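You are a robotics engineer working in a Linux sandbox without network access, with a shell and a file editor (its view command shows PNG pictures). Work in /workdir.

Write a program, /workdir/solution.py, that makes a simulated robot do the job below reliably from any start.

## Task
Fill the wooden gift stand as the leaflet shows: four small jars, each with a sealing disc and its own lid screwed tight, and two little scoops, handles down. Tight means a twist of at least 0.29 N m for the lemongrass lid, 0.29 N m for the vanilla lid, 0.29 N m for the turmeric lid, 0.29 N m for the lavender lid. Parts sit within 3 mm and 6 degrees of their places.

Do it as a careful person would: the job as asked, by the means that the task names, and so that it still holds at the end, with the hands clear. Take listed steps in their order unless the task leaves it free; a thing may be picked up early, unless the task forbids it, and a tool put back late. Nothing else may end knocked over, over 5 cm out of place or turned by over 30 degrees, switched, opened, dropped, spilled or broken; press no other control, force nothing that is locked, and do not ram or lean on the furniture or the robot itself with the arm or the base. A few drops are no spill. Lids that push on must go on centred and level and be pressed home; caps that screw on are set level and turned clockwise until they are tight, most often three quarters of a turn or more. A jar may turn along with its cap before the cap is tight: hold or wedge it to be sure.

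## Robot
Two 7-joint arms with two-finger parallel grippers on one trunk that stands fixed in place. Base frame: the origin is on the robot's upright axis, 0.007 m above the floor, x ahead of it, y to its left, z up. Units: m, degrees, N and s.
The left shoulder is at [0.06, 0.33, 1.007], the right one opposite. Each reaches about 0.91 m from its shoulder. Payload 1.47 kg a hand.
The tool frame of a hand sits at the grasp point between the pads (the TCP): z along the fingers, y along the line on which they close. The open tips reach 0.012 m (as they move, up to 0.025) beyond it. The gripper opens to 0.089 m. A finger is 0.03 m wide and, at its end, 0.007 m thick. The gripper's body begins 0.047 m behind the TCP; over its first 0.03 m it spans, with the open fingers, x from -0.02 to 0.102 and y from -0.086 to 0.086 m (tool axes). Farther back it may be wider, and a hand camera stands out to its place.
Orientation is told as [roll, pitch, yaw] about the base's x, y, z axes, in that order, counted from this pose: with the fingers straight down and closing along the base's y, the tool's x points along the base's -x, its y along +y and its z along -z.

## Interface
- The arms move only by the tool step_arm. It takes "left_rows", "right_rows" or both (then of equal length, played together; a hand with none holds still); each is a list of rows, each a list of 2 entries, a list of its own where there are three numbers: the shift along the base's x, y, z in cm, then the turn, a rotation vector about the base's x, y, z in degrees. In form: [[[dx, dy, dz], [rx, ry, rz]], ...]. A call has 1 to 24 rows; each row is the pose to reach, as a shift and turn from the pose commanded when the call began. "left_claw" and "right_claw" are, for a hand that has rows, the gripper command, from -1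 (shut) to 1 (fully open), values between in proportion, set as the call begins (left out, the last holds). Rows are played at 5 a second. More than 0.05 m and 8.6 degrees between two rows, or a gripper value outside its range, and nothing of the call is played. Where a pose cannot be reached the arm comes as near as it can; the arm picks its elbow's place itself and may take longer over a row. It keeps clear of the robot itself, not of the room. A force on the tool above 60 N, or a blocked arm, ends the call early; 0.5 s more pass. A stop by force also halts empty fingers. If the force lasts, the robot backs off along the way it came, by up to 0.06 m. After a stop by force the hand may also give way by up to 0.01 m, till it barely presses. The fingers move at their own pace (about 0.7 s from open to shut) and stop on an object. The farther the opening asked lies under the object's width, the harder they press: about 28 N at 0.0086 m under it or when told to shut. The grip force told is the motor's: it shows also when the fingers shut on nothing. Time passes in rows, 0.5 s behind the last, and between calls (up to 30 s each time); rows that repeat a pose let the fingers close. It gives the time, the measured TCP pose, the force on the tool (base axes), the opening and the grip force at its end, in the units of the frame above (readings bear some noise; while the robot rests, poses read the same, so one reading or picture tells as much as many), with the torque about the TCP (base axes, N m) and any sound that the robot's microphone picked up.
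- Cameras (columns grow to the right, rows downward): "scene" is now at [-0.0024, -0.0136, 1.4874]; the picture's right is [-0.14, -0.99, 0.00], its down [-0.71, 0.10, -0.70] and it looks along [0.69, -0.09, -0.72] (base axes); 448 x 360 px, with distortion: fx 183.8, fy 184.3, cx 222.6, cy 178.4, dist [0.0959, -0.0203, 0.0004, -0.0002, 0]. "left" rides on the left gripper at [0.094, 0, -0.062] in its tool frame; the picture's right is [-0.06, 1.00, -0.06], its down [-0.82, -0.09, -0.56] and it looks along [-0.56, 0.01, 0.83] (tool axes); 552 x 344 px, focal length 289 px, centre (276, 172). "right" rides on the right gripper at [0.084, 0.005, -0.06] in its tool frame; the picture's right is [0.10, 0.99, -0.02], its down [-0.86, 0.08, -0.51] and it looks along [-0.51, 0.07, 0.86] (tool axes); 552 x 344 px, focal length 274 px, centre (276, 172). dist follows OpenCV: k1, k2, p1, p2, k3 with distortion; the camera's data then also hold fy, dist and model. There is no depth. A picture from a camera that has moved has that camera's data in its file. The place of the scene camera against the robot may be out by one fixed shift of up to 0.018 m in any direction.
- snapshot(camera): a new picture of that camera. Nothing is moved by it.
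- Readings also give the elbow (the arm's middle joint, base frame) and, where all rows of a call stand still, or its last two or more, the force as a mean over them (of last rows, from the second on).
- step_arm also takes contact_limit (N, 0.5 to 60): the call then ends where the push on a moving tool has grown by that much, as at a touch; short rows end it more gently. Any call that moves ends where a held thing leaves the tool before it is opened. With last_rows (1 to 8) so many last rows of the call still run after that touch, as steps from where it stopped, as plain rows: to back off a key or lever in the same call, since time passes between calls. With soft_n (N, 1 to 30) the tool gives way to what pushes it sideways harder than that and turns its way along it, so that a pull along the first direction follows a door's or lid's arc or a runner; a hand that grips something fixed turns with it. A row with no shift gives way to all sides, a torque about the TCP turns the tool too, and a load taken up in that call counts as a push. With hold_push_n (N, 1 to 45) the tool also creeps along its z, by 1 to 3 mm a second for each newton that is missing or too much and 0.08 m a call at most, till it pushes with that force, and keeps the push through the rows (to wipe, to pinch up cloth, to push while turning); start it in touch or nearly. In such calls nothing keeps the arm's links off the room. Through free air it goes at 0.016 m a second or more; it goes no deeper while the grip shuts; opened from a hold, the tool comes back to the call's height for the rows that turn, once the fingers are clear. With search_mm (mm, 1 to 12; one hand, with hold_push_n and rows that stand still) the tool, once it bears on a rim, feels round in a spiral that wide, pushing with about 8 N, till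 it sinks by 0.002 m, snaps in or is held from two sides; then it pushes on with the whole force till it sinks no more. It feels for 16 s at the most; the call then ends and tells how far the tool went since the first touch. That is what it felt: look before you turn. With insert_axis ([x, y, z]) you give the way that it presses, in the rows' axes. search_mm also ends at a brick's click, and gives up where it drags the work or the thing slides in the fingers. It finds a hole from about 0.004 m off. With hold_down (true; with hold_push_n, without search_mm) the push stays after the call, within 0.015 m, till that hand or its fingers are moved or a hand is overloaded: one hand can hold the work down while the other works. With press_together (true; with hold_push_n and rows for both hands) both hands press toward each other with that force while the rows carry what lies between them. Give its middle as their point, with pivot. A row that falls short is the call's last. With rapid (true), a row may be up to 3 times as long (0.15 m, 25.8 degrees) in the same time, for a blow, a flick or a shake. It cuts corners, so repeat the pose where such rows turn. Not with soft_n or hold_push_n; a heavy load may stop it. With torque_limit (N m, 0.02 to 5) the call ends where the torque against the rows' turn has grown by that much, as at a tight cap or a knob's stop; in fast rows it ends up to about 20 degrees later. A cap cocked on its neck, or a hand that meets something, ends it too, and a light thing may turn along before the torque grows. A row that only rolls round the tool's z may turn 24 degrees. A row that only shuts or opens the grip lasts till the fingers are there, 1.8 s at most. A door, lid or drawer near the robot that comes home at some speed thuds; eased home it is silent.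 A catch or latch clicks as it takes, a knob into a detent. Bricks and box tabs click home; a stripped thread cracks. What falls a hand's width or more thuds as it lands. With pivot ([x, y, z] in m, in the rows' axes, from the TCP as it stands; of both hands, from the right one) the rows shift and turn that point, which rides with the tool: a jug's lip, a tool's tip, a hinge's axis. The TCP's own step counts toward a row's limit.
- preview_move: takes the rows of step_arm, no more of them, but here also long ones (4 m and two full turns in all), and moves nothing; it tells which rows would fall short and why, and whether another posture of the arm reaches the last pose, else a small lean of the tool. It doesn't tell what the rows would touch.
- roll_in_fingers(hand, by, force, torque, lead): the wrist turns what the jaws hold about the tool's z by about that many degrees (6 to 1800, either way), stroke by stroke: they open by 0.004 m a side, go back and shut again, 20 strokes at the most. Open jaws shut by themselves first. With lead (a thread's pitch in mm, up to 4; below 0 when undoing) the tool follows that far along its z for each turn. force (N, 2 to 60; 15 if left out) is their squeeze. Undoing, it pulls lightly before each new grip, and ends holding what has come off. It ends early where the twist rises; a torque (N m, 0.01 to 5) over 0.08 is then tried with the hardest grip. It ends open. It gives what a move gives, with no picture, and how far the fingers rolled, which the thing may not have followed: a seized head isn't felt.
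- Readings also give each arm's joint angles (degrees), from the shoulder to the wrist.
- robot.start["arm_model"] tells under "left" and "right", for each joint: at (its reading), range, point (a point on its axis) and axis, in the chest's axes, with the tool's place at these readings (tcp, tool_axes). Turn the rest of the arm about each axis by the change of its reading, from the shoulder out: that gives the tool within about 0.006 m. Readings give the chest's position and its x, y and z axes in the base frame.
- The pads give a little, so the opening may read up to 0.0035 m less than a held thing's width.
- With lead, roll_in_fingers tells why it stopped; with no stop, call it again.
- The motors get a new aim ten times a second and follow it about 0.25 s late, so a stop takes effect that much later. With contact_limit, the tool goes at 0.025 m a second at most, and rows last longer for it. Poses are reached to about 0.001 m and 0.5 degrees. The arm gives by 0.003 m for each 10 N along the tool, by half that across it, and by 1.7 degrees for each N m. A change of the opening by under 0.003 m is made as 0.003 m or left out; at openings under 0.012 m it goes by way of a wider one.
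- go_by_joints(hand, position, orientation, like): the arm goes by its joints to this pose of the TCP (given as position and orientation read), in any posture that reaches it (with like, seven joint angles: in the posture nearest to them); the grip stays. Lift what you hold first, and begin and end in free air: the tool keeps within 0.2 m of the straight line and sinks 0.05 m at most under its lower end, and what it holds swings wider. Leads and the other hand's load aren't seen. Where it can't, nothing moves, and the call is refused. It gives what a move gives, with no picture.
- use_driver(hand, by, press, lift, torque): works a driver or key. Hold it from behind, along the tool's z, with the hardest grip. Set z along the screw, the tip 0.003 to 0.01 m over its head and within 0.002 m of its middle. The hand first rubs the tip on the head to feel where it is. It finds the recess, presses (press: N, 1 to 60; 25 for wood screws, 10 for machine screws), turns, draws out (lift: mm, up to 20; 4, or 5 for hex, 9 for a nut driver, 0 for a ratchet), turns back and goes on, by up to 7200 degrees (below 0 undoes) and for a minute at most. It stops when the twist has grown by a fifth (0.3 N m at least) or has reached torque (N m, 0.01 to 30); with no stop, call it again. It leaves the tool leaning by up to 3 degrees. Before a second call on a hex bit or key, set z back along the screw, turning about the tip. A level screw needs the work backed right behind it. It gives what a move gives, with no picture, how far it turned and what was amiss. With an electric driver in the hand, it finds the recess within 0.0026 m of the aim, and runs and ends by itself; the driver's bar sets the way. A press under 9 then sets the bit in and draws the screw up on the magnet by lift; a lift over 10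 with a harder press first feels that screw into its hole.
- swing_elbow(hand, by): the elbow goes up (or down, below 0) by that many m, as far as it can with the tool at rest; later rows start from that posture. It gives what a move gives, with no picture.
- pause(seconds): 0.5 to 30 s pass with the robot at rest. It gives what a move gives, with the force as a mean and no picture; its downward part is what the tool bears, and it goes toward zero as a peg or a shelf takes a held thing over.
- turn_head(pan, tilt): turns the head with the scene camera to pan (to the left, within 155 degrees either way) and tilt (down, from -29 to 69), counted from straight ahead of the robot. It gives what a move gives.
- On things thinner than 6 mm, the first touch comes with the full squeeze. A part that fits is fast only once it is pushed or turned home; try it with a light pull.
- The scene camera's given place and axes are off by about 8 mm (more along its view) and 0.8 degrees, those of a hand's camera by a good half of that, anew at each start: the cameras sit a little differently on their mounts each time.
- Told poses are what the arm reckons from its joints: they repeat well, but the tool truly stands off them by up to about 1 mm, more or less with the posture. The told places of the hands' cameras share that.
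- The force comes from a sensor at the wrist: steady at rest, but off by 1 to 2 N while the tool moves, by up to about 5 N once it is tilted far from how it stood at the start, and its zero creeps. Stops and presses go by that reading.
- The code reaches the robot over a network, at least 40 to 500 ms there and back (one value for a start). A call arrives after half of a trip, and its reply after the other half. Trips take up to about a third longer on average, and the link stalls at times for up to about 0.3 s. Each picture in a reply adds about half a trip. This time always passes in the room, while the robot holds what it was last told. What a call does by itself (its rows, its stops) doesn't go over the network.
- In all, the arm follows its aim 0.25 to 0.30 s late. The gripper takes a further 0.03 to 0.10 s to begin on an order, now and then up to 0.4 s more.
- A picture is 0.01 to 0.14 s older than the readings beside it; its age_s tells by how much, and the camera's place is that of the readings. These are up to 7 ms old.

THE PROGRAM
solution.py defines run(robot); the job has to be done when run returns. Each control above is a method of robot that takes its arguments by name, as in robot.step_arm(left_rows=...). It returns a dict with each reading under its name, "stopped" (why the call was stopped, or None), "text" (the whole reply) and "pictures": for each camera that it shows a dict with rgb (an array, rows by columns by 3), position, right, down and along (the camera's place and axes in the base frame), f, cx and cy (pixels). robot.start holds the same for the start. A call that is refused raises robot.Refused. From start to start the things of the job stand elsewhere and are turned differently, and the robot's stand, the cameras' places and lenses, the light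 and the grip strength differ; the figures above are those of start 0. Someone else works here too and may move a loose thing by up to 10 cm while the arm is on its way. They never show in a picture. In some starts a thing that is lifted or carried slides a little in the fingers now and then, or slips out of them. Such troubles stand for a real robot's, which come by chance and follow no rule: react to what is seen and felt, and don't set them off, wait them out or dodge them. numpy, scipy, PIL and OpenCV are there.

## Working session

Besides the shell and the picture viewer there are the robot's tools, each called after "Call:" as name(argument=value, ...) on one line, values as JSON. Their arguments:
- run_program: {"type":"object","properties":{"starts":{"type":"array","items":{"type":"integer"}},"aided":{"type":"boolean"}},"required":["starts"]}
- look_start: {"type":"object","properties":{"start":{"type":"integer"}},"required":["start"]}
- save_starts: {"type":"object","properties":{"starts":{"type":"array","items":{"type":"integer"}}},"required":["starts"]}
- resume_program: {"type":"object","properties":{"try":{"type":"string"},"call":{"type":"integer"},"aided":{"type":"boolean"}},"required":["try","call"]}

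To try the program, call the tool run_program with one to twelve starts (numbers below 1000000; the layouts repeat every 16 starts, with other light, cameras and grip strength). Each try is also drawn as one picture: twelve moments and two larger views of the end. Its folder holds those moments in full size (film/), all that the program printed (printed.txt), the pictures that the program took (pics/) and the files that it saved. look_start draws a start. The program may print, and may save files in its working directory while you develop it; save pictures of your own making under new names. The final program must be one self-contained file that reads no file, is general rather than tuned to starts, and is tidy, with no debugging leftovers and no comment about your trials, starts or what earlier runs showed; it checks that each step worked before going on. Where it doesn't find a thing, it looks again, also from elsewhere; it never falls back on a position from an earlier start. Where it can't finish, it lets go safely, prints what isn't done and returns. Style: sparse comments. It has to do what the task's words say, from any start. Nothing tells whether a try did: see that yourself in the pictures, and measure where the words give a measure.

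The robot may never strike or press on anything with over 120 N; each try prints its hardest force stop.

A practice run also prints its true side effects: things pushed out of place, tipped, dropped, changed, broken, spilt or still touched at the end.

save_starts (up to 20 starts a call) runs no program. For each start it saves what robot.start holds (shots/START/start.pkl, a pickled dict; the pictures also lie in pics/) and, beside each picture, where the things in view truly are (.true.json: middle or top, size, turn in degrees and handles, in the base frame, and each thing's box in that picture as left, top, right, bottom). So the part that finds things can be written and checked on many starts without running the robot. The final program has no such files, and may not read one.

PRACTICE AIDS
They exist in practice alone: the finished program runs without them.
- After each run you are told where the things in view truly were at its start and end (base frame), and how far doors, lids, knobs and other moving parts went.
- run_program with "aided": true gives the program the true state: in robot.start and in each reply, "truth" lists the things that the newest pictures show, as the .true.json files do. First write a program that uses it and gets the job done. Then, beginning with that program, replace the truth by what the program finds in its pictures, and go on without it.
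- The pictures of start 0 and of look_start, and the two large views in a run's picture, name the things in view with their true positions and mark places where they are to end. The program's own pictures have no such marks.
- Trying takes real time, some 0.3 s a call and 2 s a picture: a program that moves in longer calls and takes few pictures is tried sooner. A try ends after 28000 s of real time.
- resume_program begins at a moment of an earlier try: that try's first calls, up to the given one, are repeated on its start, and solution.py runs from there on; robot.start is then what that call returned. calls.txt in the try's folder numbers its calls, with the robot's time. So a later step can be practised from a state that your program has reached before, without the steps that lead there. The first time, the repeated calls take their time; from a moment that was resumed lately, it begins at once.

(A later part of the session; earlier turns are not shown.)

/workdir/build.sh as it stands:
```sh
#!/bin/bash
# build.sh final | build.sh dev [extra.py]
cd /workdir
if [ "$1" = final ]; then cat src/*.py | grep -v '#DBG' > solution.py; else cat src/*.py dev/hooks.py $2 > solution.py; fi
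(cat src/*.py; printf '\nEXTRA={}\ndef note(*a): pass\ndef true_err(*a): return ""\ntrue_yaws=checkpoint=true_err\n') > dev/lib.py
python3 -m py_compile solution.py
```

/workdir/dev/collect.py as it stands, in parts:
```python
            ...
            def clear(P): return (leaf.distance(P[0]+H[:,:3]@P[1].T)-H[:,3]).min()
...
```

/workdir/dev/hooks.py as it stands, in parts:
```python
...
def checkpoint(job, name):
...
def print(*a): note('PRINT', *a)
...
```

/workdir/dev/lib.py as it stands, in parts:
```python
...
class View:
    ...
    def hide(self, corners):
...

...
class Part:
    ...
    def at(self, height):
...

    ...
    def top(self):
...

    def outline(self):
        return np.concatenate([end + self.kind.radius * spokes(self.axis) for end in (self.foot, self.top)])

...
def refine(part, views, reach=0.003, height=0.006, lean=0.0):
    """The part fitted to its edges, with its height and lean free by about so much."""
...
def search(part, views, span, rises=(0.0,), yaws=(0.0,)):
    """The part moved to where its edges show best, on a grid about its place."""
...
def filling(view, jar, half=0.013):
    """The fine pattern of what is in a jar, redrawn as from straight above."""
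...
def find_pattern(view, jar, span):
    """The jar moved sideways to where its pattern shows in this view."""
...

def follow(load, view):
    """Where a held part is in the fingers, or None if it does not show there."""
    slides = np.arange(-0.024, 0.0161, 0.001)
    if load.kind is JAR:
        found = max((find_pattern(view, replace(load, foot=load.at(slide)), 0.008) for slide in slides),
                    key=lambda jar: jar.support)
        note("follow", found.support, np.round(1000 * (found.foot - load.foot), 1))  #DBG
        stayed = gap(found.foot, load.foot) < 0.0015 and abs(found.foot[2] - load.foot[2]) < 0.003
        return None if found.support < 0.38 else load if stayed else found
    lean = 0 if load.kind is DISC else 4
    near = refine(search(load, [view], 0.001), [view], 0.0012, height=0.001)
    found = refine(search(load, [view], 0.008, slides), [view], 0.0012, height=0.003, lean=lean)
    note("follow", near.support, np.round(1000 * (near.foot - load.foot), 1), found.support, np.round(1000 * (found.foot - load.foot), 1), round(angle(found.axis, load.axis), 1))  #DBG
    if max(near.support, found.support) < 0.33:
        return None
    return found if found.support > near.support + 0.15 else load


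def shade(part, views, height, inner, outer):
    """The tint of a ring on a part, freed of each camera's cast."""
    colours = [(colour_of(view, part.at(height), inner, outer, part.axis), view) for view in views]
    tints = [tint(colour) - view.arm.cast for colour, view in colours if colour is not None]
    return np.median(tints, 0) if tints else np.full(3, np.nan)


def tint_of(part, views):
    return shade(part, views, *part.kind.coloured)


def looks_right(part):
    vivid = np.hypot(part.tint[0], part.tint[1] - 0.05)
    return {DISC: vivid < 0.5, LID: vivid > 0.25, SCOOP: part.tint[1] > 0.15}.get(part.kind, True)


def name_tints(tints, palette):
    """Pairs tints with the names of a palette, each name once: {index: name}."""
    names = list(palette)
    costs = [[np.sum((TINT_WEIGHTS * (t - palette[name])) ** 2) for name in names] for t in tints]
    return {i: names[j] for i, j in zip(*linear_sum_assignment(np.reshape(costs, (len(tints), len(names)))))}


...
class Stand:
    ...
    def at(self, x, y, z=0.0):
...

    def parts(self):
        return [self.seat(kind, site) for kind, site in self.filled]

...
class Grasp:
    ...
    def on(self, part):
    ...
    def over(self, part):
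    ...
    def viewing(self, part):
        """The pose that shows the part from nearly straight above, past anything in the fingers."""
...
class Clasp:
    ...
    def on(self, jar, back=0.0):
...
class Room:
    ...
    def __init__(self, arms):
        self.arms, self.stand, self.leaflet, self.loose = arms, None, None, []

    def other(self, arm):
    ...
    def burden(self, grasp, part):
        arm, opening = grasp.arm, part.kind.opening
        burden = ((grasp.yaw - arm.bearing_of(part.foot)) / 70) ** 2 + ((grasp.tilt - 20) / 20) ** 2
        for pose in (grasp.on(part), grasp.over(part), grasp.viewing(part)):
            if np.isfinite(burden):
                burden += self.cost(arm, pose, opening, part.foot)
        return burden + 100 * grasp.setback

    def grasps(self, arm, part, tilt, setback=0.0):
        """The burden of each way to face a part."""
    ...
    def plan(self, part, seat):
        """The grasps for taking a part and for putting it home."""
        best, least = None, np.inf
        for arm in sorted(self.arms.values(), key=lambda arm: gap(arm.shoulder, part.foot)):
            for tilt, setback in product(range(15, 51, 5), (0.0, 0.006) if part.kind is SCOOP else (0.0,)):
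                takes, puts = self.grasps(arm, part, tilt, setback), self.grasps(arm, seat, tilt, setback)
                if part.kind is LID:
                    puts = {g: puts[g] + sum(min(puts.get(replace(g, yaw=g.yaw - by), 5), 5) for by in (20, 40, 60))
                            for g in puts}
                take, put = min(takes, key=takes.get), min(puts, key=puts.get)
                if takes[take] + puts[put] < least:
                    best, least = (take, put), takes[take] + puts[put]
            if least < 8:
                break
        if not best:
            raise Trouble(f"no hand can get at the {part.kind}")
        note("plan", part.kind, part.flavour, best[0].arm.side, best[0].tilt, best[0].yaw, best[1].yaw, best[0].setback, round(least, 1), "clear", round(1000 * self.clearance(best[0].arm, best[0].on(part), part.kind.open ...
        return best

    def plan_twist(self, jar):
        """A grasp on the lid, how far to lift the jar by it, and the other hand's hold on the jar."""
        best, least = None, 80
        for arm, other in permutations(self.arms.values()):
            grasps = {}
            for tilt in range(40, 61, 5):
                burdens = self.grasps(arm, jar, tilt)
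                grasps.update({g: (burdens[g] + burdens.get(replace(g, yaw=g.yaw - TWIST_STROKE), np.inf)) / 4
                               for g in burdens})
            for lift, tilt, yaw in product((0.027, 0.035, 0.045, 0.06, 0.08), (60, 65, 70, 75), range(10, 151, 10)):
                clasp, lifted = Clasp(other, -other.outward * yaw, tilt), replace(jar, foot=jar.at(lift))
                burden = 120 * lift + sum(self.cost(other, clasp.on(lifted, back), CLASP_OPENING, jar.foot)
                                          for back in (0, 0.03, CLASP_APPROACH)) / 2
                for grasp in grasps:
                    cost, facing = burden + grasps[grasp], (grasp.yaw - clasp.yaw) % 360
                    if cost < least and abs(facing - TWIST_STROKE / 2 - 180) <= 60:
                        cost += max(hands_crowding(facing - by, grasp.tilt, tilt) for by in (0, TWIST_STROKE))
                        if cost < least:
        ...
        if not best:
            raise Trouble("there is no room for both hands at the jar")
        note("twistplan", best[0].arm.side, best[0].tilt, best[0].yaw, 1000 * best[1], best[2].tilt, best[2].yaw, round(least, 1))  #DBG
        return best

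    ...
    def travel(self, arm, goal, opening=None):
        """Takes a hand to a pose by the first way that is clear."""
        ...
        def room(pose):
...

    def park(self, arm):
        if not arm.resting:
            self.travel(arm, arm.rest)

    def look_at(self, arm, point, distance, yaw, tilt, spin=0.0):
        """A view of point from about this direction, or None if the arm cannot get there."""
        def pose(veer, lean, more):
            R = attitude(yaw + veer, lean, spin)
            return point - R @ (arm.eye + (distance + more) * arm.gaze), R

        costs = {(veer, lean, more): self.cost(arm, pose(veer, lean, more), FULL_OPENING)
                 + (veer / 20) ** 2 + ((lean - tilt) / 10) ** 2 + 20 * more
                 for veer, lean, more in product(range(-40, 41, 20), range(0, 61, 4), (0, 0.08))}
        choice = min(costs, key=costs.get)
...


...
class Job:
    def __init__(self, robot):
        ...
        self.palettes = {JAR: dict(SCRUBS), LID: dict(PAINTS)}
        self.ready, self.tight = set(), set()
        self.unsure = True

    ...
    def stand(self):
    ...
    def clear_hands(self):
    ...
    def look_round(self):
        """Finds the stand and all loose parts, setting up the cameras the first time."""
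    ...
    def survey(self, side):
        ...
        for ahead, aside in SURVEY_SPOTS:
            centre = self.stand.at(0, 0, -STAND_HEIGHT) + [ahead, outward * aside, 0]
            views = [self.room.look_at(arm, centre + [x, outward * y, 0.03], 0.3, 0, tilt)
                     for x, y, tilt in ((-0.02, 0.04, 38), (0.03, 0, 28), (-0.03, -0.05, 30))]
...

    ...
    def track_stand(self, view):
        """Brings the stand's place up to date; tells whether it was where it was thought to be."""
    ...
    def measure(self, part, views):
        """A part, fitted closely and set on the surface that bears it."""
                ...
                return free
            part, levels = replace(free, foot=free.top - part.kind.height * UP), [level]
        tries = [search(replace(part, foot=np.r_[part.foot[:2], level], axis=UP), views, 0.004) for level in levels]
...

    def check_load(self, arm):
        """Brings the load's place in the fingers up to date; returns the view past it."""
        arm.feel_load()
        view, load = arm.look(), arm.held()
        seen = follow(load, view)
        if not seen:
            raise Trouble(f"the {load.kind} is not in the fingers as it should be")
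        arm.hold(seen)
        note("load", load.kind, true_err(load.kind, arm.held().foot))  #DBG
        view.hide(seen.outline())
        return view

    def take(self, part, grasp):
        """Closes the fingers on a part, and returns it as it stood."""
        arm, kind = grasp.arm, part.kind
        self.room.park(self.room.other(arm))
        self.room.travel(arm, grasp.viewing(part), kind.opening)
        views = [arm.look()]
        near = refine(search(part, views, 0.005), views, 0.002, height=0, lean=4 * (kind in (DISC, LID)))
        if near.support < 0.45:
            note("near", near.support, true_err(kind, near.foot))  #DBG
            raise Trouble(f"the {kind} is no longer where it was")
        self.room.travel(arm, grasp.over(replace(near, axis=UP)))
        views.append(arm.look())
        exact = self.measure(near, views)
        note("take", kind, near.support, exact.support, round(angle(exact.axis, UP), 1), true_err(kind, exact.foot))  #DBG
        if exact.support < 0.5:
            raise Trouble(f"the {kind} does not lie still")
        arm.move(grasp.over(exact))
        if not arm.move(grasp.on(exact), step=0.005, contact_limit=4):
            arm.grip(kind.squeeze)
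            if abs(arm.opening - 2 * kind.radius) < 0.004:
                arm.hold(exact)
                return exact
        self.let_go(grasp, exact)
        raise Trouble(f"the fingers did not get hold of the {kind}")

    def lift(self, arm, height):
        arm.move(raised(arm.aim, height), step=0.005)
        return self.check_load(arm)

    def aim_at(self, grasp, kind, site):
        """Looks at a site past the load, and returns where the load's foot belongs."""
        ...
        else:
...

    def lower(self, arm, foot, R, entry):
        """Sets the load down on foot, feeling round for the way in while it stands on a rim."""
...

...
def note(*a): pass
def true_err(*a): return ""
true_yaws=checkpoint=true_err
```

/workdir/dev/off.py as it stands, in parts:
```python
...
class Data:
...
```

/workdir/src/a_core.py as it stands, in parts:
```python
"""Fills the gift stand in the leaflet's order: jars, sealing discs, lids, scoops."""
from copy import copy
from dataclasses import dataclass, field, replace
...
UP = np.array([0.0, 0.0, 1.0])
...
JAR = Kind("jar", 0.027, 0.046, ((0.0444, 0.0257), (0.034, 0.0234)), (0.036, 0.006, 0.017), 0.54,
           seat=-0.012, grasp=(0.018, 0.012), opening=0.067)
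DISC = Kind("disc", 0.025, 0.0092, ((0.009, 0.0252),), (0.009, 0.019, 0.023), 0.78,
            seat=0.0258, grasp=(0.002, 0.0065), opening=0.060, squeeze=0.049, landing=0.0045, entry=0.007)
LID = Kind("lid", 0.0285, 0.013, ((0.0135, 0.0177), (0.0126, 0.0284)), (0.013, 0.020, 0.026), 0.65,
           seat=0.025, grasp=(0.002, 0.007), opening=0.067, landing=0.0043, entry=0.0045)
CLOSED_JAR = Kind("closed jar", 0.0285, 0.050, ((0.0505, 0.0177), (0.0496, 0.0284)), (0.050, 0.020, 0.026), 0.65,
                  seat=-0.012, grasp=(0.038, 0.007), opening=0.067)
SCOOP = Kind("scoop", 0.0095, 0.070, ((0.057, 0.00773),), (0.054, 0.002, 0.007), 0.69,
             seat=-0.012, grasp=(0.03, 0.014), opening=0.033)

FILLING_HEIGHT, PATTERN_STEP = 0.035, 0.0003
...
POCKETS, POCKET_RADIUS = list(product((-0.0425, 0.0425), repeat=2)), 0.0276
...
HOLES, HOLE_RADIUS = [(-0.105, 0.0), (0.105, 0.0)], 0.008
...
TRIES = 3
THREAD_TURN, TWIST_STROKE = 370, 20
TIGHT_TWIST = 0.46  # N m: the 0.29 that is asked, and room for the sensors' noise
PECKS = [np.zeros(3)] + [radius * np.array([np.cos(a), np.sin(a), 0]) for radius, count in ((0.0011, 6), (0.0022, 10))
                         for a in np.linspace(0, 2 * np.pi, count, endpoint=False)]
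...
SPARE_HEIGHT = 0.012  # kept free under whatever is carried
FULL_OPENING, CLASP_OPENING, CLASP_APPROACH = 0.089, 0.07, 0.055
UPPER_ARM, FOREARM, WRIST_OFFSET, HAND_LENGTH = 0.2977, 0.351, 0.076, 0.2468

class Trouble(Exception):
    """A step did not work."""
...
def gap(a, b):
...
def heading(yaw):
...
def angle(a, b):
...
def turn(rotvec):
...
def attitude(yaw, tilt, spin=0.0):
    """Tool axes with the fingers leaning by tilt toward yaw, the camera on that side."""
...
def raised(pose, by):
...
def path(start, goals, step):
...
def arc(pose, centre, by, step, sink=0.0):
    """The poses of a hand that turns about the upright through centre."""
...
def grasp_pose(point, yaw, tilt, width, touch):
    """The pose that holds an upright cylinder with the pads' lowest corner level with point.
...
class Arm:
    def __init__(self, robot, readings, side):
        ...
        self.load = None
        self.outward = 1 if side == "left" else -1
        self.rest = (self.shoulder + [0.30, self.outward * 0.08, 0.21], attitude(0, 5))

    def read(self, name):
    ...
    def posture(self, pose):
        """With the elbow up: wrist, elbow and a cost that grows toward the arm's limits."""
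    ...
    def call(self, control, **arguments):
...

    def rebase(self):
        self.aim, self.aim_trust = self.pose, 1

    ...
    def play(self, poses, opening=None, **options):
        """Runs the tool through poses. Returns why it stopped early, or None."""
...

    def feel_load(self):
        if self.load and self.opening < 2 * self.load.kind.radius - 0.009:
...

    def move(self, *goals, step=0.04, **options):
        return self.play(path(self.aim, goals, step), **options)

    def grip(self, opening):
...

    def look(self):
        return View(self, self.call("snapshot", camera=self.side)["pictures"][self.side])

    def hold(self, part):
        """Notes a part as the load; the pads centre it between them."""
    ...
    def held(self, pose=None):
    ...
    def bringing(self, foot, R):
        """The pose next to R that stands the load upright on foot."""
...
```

View /workdir/tmp/a.png

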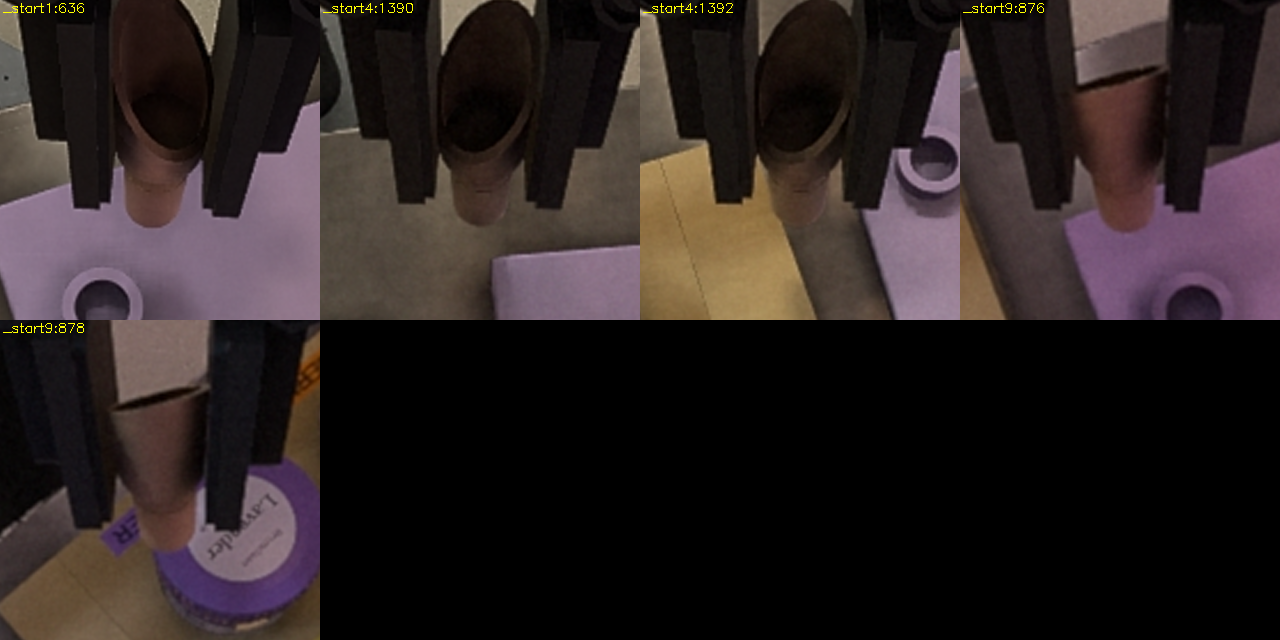

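```bash
cd /workdir && python3 - <<'E'
def sub(p,*pairs):
    s=open(p).read()
    for a,b in zip(pairs[::2],pairs[1::2]):
        assert s.count(a)==1,(p,a,s.count(a)); s=s.replace(a,b)
    open(p,'w').write(s)
def cut(p,a,b,new):
    s=open(p).read(); i=s.index(a); j=s.index(b,i) if b else len(s); open(p,'w').write(s[:i]+new+s[j:])
open('dev/ed.py','w').write('''def sub(p,*pairs):
    p='/workdir/'+p; s=open(p).read()
    for a,b in zip(pairs[::2],pairs[1::2]):
        assert s.count(a)==1,(p,a,s.count(a)); s=s.replace(a,b)
    open(p,'w').write(s)
def cut(p,a,b,new):
    p='/workdir/'+p; s=open(p).read(); i=s.index(a); j=s.index(b,i) if b else len(s); open(p,'w').write(s[:i]+new+s[j:])
A,B,C,D,E=('src/'+n+'.py' for n in ('a_core','b_vision','c_things','d_room','e_job'))
''')
A,B,C,D,E=('src/'+n+'.py' for n in ('a_core','b_vision','c_things','d_room','e_job'))
sub(A,"seat=0.0258, grasp=(0.002, 0.0065)","seat=0.0258, grasp=(0.0025, 0.0034)",
"             seat=-0.012, grasp=(0.03, 0.014)","             seat=-0.014, grasp=(0.03, 0.014)",
"THREAD_TURN, TWIST_STROKE = 370, 20\nTIGHT_TWIST = 0.46","THREAD_TURN, TWIST_STROKE = 410, 20\nTIGHT_TWIST = 0.45",
"UPPER_ARM, FOREARM","ARM_GIVE = 0.0007  # m for each newton of downward push\nUPPER_ARM, FOREARM",
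"""    def rebase(self):
""","""    def unwind(self):
        \"\"\"Goes to rest by the joints, with the elbow up and the joints far from their ends.\"\"\"
        p, R = self.rest
        orientation = Rotation.from_matrix(R * [-1, 1, -1]).as_euler("xyz", degrees=True)
        self.call("go_by_joints", hand=self.side, position=p.tolist(), orientation=orientation.tolist(),
                  like=[0, 0, 0, 90, 0, 90, 0])
        self.rebase()

    def rebase(self):
""")
cut(A,"    def feel_load","    def move",'''    def grips(self, kind):
        return abs(self.opening - 2 * kind.radius + 0.0025) < 0.0065 and self.read("gripper_force") > 0.35

    def feel_load(self):
        if self.load and not self.grips(self.load.kind):
            self.call("pause", seconds=1)
            if not self.grips(self.load.kind):
                lost, self.load = self.load, None
                raise Trouble(f"the {lost.kind} slipped out of the fingers")

''')
sub(A,"""    def look(self):
""","""    def settle(self):
        self.play([self.aim] * 4)

    def close_on(self, part):
        \"\"\"Tells whether the fingers got hold of a part; a light squeeze does not take every time.\"\"\"
        for _ in range(5):
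            self.grip(part.kind.squeeze)
            if part.kind.squeeze:
                self.settle()
            fits = abs(self.opening - 2 * part.kind.radius) < 0.004
            if fits and self.grips(part.kind):
                self.hold(part)
                return True
            self.grip(part.kind.opening)
            if not fits:
                break
        return False

    def swirl(self, radius):
        p, R = self.aim
        self.play([(p + radius * heading(yaw), R) for yaw in range(0, 600, 30)] + [self.aim] * 3)

    def look(self):
""")
cut(C,"def follow","def shade",'''def follow(load, view):
    """Where a held part is in the fingers, or None if it does not show there."""
    slides = np.arange(-0.024, 0.0161, 0.001)
    if load.kind is JAR:
        found = max((find_pattern(view, replace(load, foot=load.at(slide)), 0.008) for slide in slides),
                    key=lambda jar: jar.support)
        note("follow", found.support, np.round(1000 * (found.foot - load.foot), 1))  #DBG
        stayed = gap(found.foot, load.foot) < 0.0015 and abs(found.foot[2] - load.foot[2]) < 0.003
        return None if found.support < 0.38 else load if stayed else found
    if load.kind is DISC:
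        slides = slides[abs(slides) < 0.006]
    near = refine(search(load, [view], 0.001), [view], 0.0012, height=0.001)
    found = refine(search(load, [view], 0.008, slides), [view], 0.0012, height=0.003, lean=4 * (load.kind is not DISC))
    note("follow", near.support, np.round(1000 * (near.foot - load.foot), 1), found.support, np.round(1000 * (found.foot - load.foot), 1), round(angle(found.axis, load.axis), 1))  #DBG
    if max(near.support, found.support) < 0.3:
        return None
    return found if found.support > near.support + 0.15 else load


def examine(seat, views):
    """The part that is in or at a seat, upright or caught on its rim; None if there is none."""
    kind = seat.kind
    rough = search(seat, views, 0.004, np.arange(-0.002, kind.entry + 0.003, 0.002),
                   range(0, 360, 15) if kind is SCOOP else [0])
    part = refine(rough, views, 0.002)
    if kind is not SCOOP:
        lean = np.degrees(kind.entry / 2 / kind.radius)
        caught = [replace(seat, foot=seat.at(kind.entry / 2), axis=turn(lean * heading(yaw)) @ UP)
                  for yaw in range(0, 360, 45)]
        askew = max((search(guess, views, 0.006, (-0.002, 0, 0.002)) for guess in caught), key=lambda p: p.support)
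        fitted = refine(askew, views, 0.002, lean=3)
        note("examine", rough.support, part.support, askew.support, fitted.support, round(angle(fitted.axis, UP)))  #DBG
        if askew.support + fitted.support > rough.support + part.support + 0.15:
            part = fitted
    if kind is DISC:
        speckle = np.mean([abs(filling(view, Part(JAR, part.top - FILLING_HEIGHT * UP))).mean() for view in views])
        note("speckle", speckle)  #DBG
        if speckle > 0.15:
            return None
    return part if part.support > 0.45 else None


''')
sub(C,'''    def parts(self):
''','''    def holds(self, part, site):
        """Tells whether a part is home."""
        miss = part.top - self.seat(part.kind, site).top
        return np.hypot(*miss[:2]) < 0.003 and miss[2] < part.kind.entry / 3

    def parts(self):
''')
sub(D,"""        self.arms, self.stand, self.leaflet, self.loose = arms, None, None, []
""","""        self.arms, self.stand, self.leaflet = arms, None, None
        self.loose, self.tried = [], []
""",
"""        return burden + 100 * grasp.setback
""","""        repeats = sum(old.arm is arm and abs(old.yaw - grasp.yaw) <= 10 for old in self.tried)
        return burden + 100 * grasp.setback + 3 * repeats
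""",
"""            raise Trouble(f"no hand can get at the {part.kind}")
""","""            raise Trouble(f"no hand can get at the {part.kind}")
        self.tried += best
""",
"""            raise Trouble("there is no room for both hands at the jar")
""","""            raise Trouble("there is no room for both hands at the jar")
        self.tried += [best[0]] * 2
""",
"""    def plan_twist(self""",'''    def plan_look(self, part):
        burdens = {}
        for arm, tilt in product(self.arms.values(), (20, 30, 40, 50)):
            burdens.update(self.grasps(arm, part, tilt))
        return min(burdens, key=burdens.get)

    def plan_twist(self''')
cut(D,"    def park","    def look_at",'''    def park(self, arm):
        try:
            if not arm.resting:
                self.travel(arm, arm.rest)
        except Trouble:
            arm.move(raised(arm.aim, 0.15), contact_limit=10)
            if arm.pose[0][2] < arm.rest[0][2] - 0.15:
                raise
        if not arm.resting or abs(arm.read("joint angles")[2]) > 20:
            arm.unwind()

''')
cut(E,"    def check_load","    def aim_at",'''    def check_load(self, arm):
        """Brings the load's place in the fingers up to date; returns the view past it."""
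        arm.feel_load()
        view, load = arm.look(), arm.held()
        seen = load if load.kind is SCOOP else follow(load, view)
        if not seen:
            raise Trouble(f"the {load.kind} is not in the fingers as it should be")
        arm.hold(seen)
        note("load", load.kind, true_err(load.kind, arm.held().foot))  #DBG
        view.hide(seen.outline())
        return view

    def take(self, part, grasp):
        """Closes the fingers on a part, and returns it as it stood."""
        arm, kind = grasp.arm, part.kind
        self.clear_hands()
        self.room.travel(arm, grasp.viewing(part), kind.opening)
        views = [arm.look()]
        near = refine(search(part, views, 0.005), views, 0.002, height=0, lean=4 * (kind not in (JAR, SCOOP)))
        if near.support < 0.45:
            note("near", near.support, true_err(kind, near.foot))  #DBG
            raise Trouble(f"the {kind} is no longer where it was")
        self.room.travel(arm, grasp.over(near.upright()))
        views.append(arm.look())
        exact = self.measure(near, views)
        note("take", kind, near.support, exact.support, round(angle(exact.axis, UP), 1), true_err(kind, exact.foot))  #DBG
        if exact.support < 0.5:
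            raise Trouble(f"the {kind} does not lie still")
        arm.move(grasp.over(exact))
        if arm.move(grasp.on(exact), step=0.005, contact_limit=4) or not arm.close_on(exact):
            self.let_go(grasp, exact)
            raise Trouble(f"the fingers did not get hold of the {kind}")
        return exact

    def lift(self, arm, height):
        arm.move(raised(arm.aim, height), step=0.005)
        return self.check_load(arm)

''')
sub(E,"replace(free, foot=free.top - part.kind.height * UP), [level]","free.upright(), [level]",
"        self.ready, self.tight = set(), set()\n","        self.ready, self.done, self.tight = set(), set(), set()\n",
"""        outward = 1 if side == "left" else -1\n""","","[ahead, outward * aside","[ahead, arm.outward * aside","[x, outward * y","[x, arm.outward * y")
sub(C,"""    def outline(self):
""","""    def upright(self):
        return replace(self, foot=self.top - self.kind.height * UP, axis=UP)

    def outline(self):
""")
cut(E,"    def lower(",None,'''    def gauge(self, arm, point, R):
        """Finds how low the load hangs by touching a point with it."""
        self.room.travel(arm, arm.bringing(point + 0.025 * UP, R))
        if not arm.move(arm.bringing(point - 0.015 * UP, R), step=0.002, contact_limit=2):
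            raise Trouble(f"the {arm.load.kind} did not meet the stand")
        load = arm.held()
        note("gauge", round(1000 * (load.foot[2] - point[2]), 1), true_err(load.kind, load.foot))  #DBG
        arm.hold(replace(load, foot=load.at(point[2] - load.foot[2])))
        arm.move(raised(arm.aim, 0.006))

    def lower(self, arm, foot, R):
        """Sets the load down on foot, feeling round for the way in while it stands on a rim."""
        kind = arm.load.kind
        for shift in PECKS:
            home = arm.bringing(foot + shift, R)
            arm.move(raised(home, arm.aim[0][2] - home[0][2]))
            arm.move(raised(home, -0.006), step=0.002, contact_limit=3)
            short = arm.held().foot[2] - foot[2]
            note("lower", np.round(1000 * shift[:2], 1), round(1000 * short, 1), true_err(kind, arm.held().foot))  #DBG
            if short < kind.entry / 2:
                return
            self.lift(arm, 0.004)
        raise Trouble(f"the {kind} did not go home")

    def ease_in(self, arm, foot, R):
        """Works a disc into its neck: it gives in the fingers, so only their touch on the rim is felt."""
        home = arm.bringing(foot, R)
        arm.move(raised(home, 0.008), step=0.005)
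        arm.feel_load()
        arm.load = None
        arm.move(raised(home, -0.004), step=0.002, contact_limit=3)
        note("eased", true_err(DISC, foot))  #DBG
        arm.move(raised(arm.pose, 0.0005))
        arm.swirl(0.0015)
        note("swirled", true_err(DISC, foot))  #DBG

    def rub_in(self, grasp, disc):
        """Works a disc that is caught on the rim into its neck with the shut fingertips."""
        arm, touching = grasp.arm, grasp_pose(disc.top, grasp.yaw, grasp.tilt, 0, 0)
        self.room.travel(arm, raised(touching, 0.025), 0)
        arm.move(raised(touching, -0.01), step=0.002, contact_limit=2)
        arm.move(raised(arm.aim, -0.002))
        arm.swirl(0.003)
        note("rubbed", true_err(DISC, disc.foot))  #DBG
        arm.move(raised(touching, 0.025), step=0.008)

    def let_go(self, grasp, part):
        arm = grasp.arm
        arm.load = None
        arm.grip(part.kind.opening)
        arm.move(raised(arm.aim, max(grasp.over(part)[0][2] - arm.aim[0][2], 0.005)), step=0.008)

    def put_back(self, grasp, part):
        arm, R = grasp.arm, attitude(grasp.yaw, grasp.tilt)
        self.room.travel(arm, arm.bringing(part.foot + 0.03 * UP, R))
        arm.move(arm.bringing(part.foot - 0.015 * UP, R), step=0.002, contact_limit=3)
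        self.let_go(grasp, arm.held())

    def put(self, grasp, site):
        """Puts the load home; returns the grasp that the hand ends in."""
        arm, kind = grasp.arm, grasp.arm.load.kind
        foot, R = self.aim_at(grasp, kind, site) + kind.landing * UP, attitude(grasp.yaw, grasp.tilt)
        if kind is SCOOP:
            self.gauge(arm, self.stand.at(site[0], site[1] + 0.006), R)
        else:
            self.room.travel(arm, arm.bringing(foot + (kind.entry + SPARE_HEIGHT + 0.008) * UP, R))
            self.check_load(arm)
        if kind is DISC:
            self.ease_in(arm, foot, R)
        else:
            self.lower(arm, foot, R)
        self.stand.filled.add((kind, site))
        if kind is LID:
            return self.screw_down(grasp, 15)
        self.let_go(grasp, Part(kind, foot))
        return grasp

    def carry(self, part, site):
        self.stand.filled.discard((part.kind, site))
        take, put = self.room.plan(part, self.stand.seat(part.kind, site))
        taken = self.take(part, take)
        self.room.loose = [other for other in self.room.loose if other is not part]
        try:
            with self.stand.emptied(site, part.kind is CLOSED_JAR):
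                self.lift(take.arm, 0.025)
                return self.put(put, site)
        finally:
            if take.arm.load:
                self.put_back(take, taken)

    def inspect(self, grasp, kind, site):
        """The part at a site, from two views."""
        arm, seat, views = grasp.arm, self.stand.seat(kind, site), []
        self.room.park(self.room.other(arm))
        for pose in (grasp.over(seat), grasp.viewing(seat)):
            self.room.travel(arm, pose, kind.opening)
            views.append(arm.look())
        if not self.track_stand(views[1]):
            raise Trouble("the stand has moved")
        part = examine(self.stand.seat(kind, site), views)
        if not part:
            self.stand.filled.discard((kind, site))
            raise Trouble(f"the {kind} is not in its place")
        note("inspect", kind, part.support, np.round(1000 * (part.top - self.stand.seat(kind, site).top), 1), round(angle(part.axis, UP), 1), true_err(kind, part.foot))  #DBG
        return part

    def see_home(self, kind, site, grasp=None):
        """Makes sure that the part at a site is home, and sets it right if it is not."""
        grasp = grasp or self.room.plan_look(self.stand.seat(kind, site))
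        for _ in range(TRIES):
            part = self.inspect(grasp, kind, site)
            if self.stand.holds(part, site):
                self.done.add((kind, site))
                return
            if kind is DISC:
                self.rub_in(grasp, part)
            elif kind is LID:
                grasp = self.room.plan(part, part)[1]
                self.take(part, grasp)
                grasp = self.screw_down(grasp, 22)
            else:
                grasp = self.carry(part, site)
        raise Trouble(f"the {kind} does not go home")

    def fit_part(self, kind, site, flavour):
        grasp = None
        if (kind, site) not in self.stand.filled:
            parts = [p for p in self.room.loose if p.kind is kind and p.flavour in (flavour, "")]
            if not parts:
                raise Trouble("it is nowhere to be seen")
            grasp = self.carry(min(parts, key=lambda part: gap(part.foot, self.stand.centre)), site)
        self.see_home(kind, site, grasp)

    # Screwing

    def screw_down(self, grasp, push):
        """Runs the held lid down its thread and lets go of it, pushing so that the pocket brakes the jar."""
        arm, lid = grasp.arm, grasp.arm.held().upright()
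        burdens = self.room.grasps(arm, lid, grasp.tilt)
        limit = min(burdens.get(grasp, 0) + 6, 40)
        first = last = grasp.yaw
        while first - last < 90 and burdens.get(replace(grasp, yaw=last - 10), np.inf) <= limit:
            last -= 10
        while first - last < 90 and burdens.get(replace(grasp, yaw=first + 10), np.inf) <= limit:
            first += 10
        left, stroke, grasp = THREAD_TURN, grasp.yaw - last, replace(grasp, yaw=last)
        depth = 0.7 * push * ARM_GIVE
        try:
            while first > last:
                sink = LID.landing * stroke / THREAD_TURN
                floor = self.stand.centre[2] + LID.seat
                lid, left = replace(lid, foot=lid.at(max(-sink, floor - lid.foot[2]))), left - stroke
                pressed = raised(arm.aim, -depth)
                poses = path(arm.aim, [pressed], 0.004) + arc(pressed, lid.foot, -stroke, 7, sink)
                arm.play(poses)
                note("stroke", left, arm.read("contact_force"), arm.twist(lid.foot), true_err(LID, lid.foot), true_yaws(lid.foot))  #DBG
                missing = push - arm.read("contact_force")[2]
                arm.move(raised(poses[-1], depth), step=0.006)
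                if left <= 0:
                    return grasp
                stroke, depth = min(first - last, left), np.clip(depth + missing * ARM_GIVE, 0.004, 0.02)
                self.grip_again(grasp, lid, stroke)
            raise Trouble("there is no room to turn the lid")
        finally:
            self.let_go(grasp, lid)

    def grip_again(self, grasp, part, back):
        """Takes a lid anew, so many degrees farther back."""
        arm, pose = grasp.arm, grasp.on(part)
        arm.load = None
        arm.grip(part.kind.opening)
        arm.play(path(arm.aim, [pose], 0.005) + arc(pose, part.foot, back, 7))
        if not arm.close_on(part):
            raise Trouble("the fingers lost the lid")

    def twist(self, grasp, holder, zero):
        """Turns the lid against the other hand until both wrists feel that it is tight."""
        arm, jar = grasp.arm, grasp.arm.held().upright()
        for _ in range(THREAD_TURN // TWIST_STROKE):
            turned, felt = 0, 0
            while turned < TWIST_STROKE + 4 * (felt > TIGHT_TWIST / 2):
                by = np.clip((TIGHT_TWIST - felt) / 0.04, 2, np.clip(TWIST_STROKE - turned, 2, 10))
                arm.play(arc(arm.aim, jar.foot, -by, 2), torque_limit=TIGHT_TWIST + 0.15)
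                arm.settle()
                turned, felt = turned + by, (arm.twist(jar.foot) - holder.twist(jar.foot) - zero) / 2
                note("twist", turned, felt, arm.twist(jar.foot), arm.read("contact_force"), true_yaws(jar.foot))  #DBG
                if felt >= TIGHT_TWIST:
                    return replace(grasp, yaw=grasp.yaw - turned)
            self.grip_again(replace(grasp, yaw=grasp.yaw - turned), jar, turned)
        raise Trouble("the lid does not come tight")

    def twist_in_both_hands(self, grasp, clasp):
        arm, holder = grasp.arm, clasp.arm
        self.room.travel(holder, clasp.on(arm.held(), CLASP_APPROACH), CLASP_OPENING)
        self.check_load(arm)
        jar = arm.held()
        note("elbows", *[np.round(100 * (a.read("elbow") - a.posture(a.aim)[1])) for a in (arm, holder)])  #DBG
        try:
            if holder.move(clasp.on(jar, 0.03), clasp.on(jar), step=0.005, contact_limit=4):
                raise Trouble("the second hand met something on its way to the jar")
            holder.settle()
            zero = arm.twist(jar.foot) - holder.twist(jar.foot)
            holder.grip(JAR.squeeze)
            note("clasp", holder.opening, arm.twist(jar.foot) - holder.twist(jar.foot) - zero, arm.read("contact_force"), np.round(1000 * (holder.pose[0] - clasp.on(jar)[0]), 1))  #DBG
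            if not holder.grips(JAR):
                raise Trouble("the jar did not come up with its lid")
            if holder.opening > JAR.radius + LID.radius:
                raise Trouble("the second hand caught the lid")
            return self.twist(grasp, holder, zero)
        finally:
            holder.grip(CLASP_OPENING)
            holder.move(clasp.on(jar, 0.03), clasp.on(jar, CLASP_APPROACH), step=0.01)
            self.room.park(holder)

    def tighten(self, site):
        """Lifts a jar by its lid just far enough for the other hand to hold it while the lid is turned."""
        seat = self.stand.seat(CLOSED_JAR, site)
        grasp, height, clasp = self.room.plan_twist(seat)
        arm, jar = grasp.arm, self.take(seat, grasp)
        try:
            with self.stand.emptied(site):
                self.lift(arm, height)
                grasp = self.twist_in_both_hands(grasp, clasp)
                self.tight.add(site)
                if not self.track_stand(self.check_load(arm)):
                    return self.put(grasp, site)
                arm.move(arm.bringing(jar.foot + 0.025 * UP, arm.aim[1]), step=0.01)
                self.lower(arm, jar.foot, arm.aim[1])
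                self.let_go(grasp, jar)
                return grasp
        finally:
            if arm.load:
                self.put_back(grasp, jar)

    def finish_jar(self, site):
        grasp = None
        if site not in self.tight:
            if self.room.tried:
                self.see_home(CLOSED_JAR, site)
            grasp = self.tighten(site)
        self.see_home(CLOSED_JAR, site, grasp)

    # The job

    def attempt(self, name, step, *arguments):
        self.room.tried = []
        for _ in range(TRIES):
            checkpoint(self, name)  #DBG
            try:
                if self.unsure:
                    self.look_round()
                self.unsure = False
                return step(*arguments)
            except Trouble as trouble:
                note("TROUBLE", name, trouble)  #DBG
                print(f"{name}: {trouble}")
                self.unsure = True

    def steps(self):
        """For each step: its name, what it achieves, what has to be done before it, and how it is done."""
        for base, kind in ((None, JAR), (JAR, DISC), (DISC, LID)):
            for flavour, site in self.stand.sites.items():
                yield f"{flavour} {kind}", (kind, site), base and (base, site), (self.fit_part, kind, site, flavour)
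        for flavour, site in self.stand.sites.items():
            yield f"tightening the {flavour} lid", (CLOSED_JAR, site), (LID, site), (self.finish_jar, site)
        for name, site in zip(("first scoop", "second scoop"), sorted(HOLES, key=lambda site: self.stand.at(*site)[1])):
            yield name, (SCOOP, site), None, (self.fit_part, SCOOP, site, "")

    def work(self):
        self.attempt("looking round", lambda: None)
        if self.unsure:
            print("Not done: nothing is in the stand.")
            return
        for name, goal, before, step in self.steps():
            if goal not in self.done and (not before or before in self.done):
                self.attempt(name, *step)
        self.unsure = False
        self.attempt("clearing the hands", self.clear_hands)
        undone = [name for name, goal, _, _ in self.steps() if goal not in self.done]
        print(f"Not done: {', '.join(undone)}." if undone else "The stand is filled.")


def run(robot):
    Job(robot).work()
''')
sub(C,'''    def holds(self''','''    @contextmanager
    def emptied(self, site, wholly=True):
        """Leaves a site out of the picture while all that was in it is in a hand."""
        taken = {entry for entry in self.filled if wholly and entry[1] == site}
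        self.filled -= taken
        try:
            yield
        finally:
            self.filled |= taken

    def holds(self''')
sub(A,"from copy import copy","from contextlib import contextmanager\nfrom copy import copy")
E
./build.sh dev; cat > tmp/e1.py <<'E'
import sys,re,time; sys.path.insert(0,'dev')
from off import *
K={k.name:k for k in (JAR,DISC,LID,CLOSED_JAR,SCOOP)}; N={}
lib.note=lambda *a: N.__setitem__(a[0],a[1:])
R={}
for run in sorted(glob.glob('runs/016_*')):
    D=Data(run); idx={p['n']:i for i,p in enumerate(D.d['pics'])}
    for l in open(run+'/log.txt'):
        m=re.search(r'\[(\d+)\] inspect ([a-z ]+) ([\d.]+) \[(.*?)\] ([\d.]+) ERR \[(.*)\] t(\d+)',l)
        if not m: continue
        i=idx[int(m[1])]; vs=[D.view(i-1),D.view(i)]; k=K[m[2]]; st=[x for x in vs[1].truth+vs[0].truth if x['name']=='gift stand']
        if not st: continue
        S=Stand(np.array([*st[0]['centre'][:2],D.stand.centre[2]]),st[0]['yaw']); site=min(HOLES if k is SCOOP else POCKETS,key=lambda s:gap(S.at(*s),vs[0].tool[0]))
        N.clear(); p=examine(S.seat(k,site),vs); d=np.array(m[4].split(),float)-np.array(m[6].split(),float)
        good=np.abs(d[:2]).max()<4 and d[2]<1.6 and int(m[7])<4; home=bool(p) and S.holds(p,site)
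        R.setdefault(k.name,[]).append((good,N.get('speckle',[0])[0],p.top[2]-S.seat(k,site).top[2] if p else 0,p.support if p else 0))
        if not(good and home): print(run[9:],m[1],k,'good',good,'home',home,p and np.round(1000*(p.top-S.seat(k,site).top),1),p and round(angle(p.axis,UP)),'t',m[7],{a:np.round(b,2).tolist() for a,b in N.items()})
for k,v in R.items(): v=np.array([x[1:] for x in v if x[0]]); print(k,len(v),v.min(0),v.max(0))
E
python3 tmp/e1.py
```

```text
start0 156 disc good False home False [-1.  -0.3  4.7] 11 t 10 {'examine': [0.81, 0.68, 0.88, 0.93, 11.0], 'speckle': [0.029999999329447746]}
start0 198 disc good False home False [ 0.1 -1.1  3.5] 0 t 12 {'examine': [0.83, 0.7, 0.89, 0.7, 7.0], 'speckle': [0.03999999910593033]}
start10 225 disc good False home False None None t 0 {'examine': [0.8, 0.86, 0.76, 0.8, 8.0], 'speckle': [0.4699999988079071]}
start4 216 disc good False home False None None t 0 {'examine': [0.85, 0.83, 0.83, 0.8, 8.0], 'speckle': [0.4000000059604645]}
start4 258 lid good False home False [ 0.1 -1.   3. ] 0 t 0 {'examine': [0.91, 0.85, 0.9, 0.81, 2.0]}
start4 738 lid good False home False [-1.5  0.   4.4] 0 t 0 {'examine': [0.9, 0.73, 0.89, 0.75, 2.0]}
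start4 1111 lid good False home False [ 0.4 -1.   1.8] 0 t 0 {'examine': [0.89, 0.89, 0.91, 0.86, 1.0]}
start4 1276 lid good False home False [-0.2 -1.7  3.2] 0 t 0 {'examine': [0.91, 0.95, 0.9, 0.96, 0.0]}
start9 155 disc good False home False [-0.8 -0.4  4.6] 10 t 10 {'examine': [0.83, 0.79, 0.88, 0.96, 10.0], 'speckle': [0.05000000074505806]}
jar 32 [ 0.     -0.0026  0.5799] [0.     0.0015 0.8438]
disc 27 [ 0.0279 -0.0006  0.6111] [0.0576 0.0013 0.9792]
lid 24 [ 0.     -0.0008  0.7639] [0.     0.001  0.9826]
closed jar 14 [ 0.     -0.0024  0.8715] [0.     0.0004 0.9861]
scoop 11 [ 0.     -0.001   0.8333] [0.     0.0034 1.    ]
```

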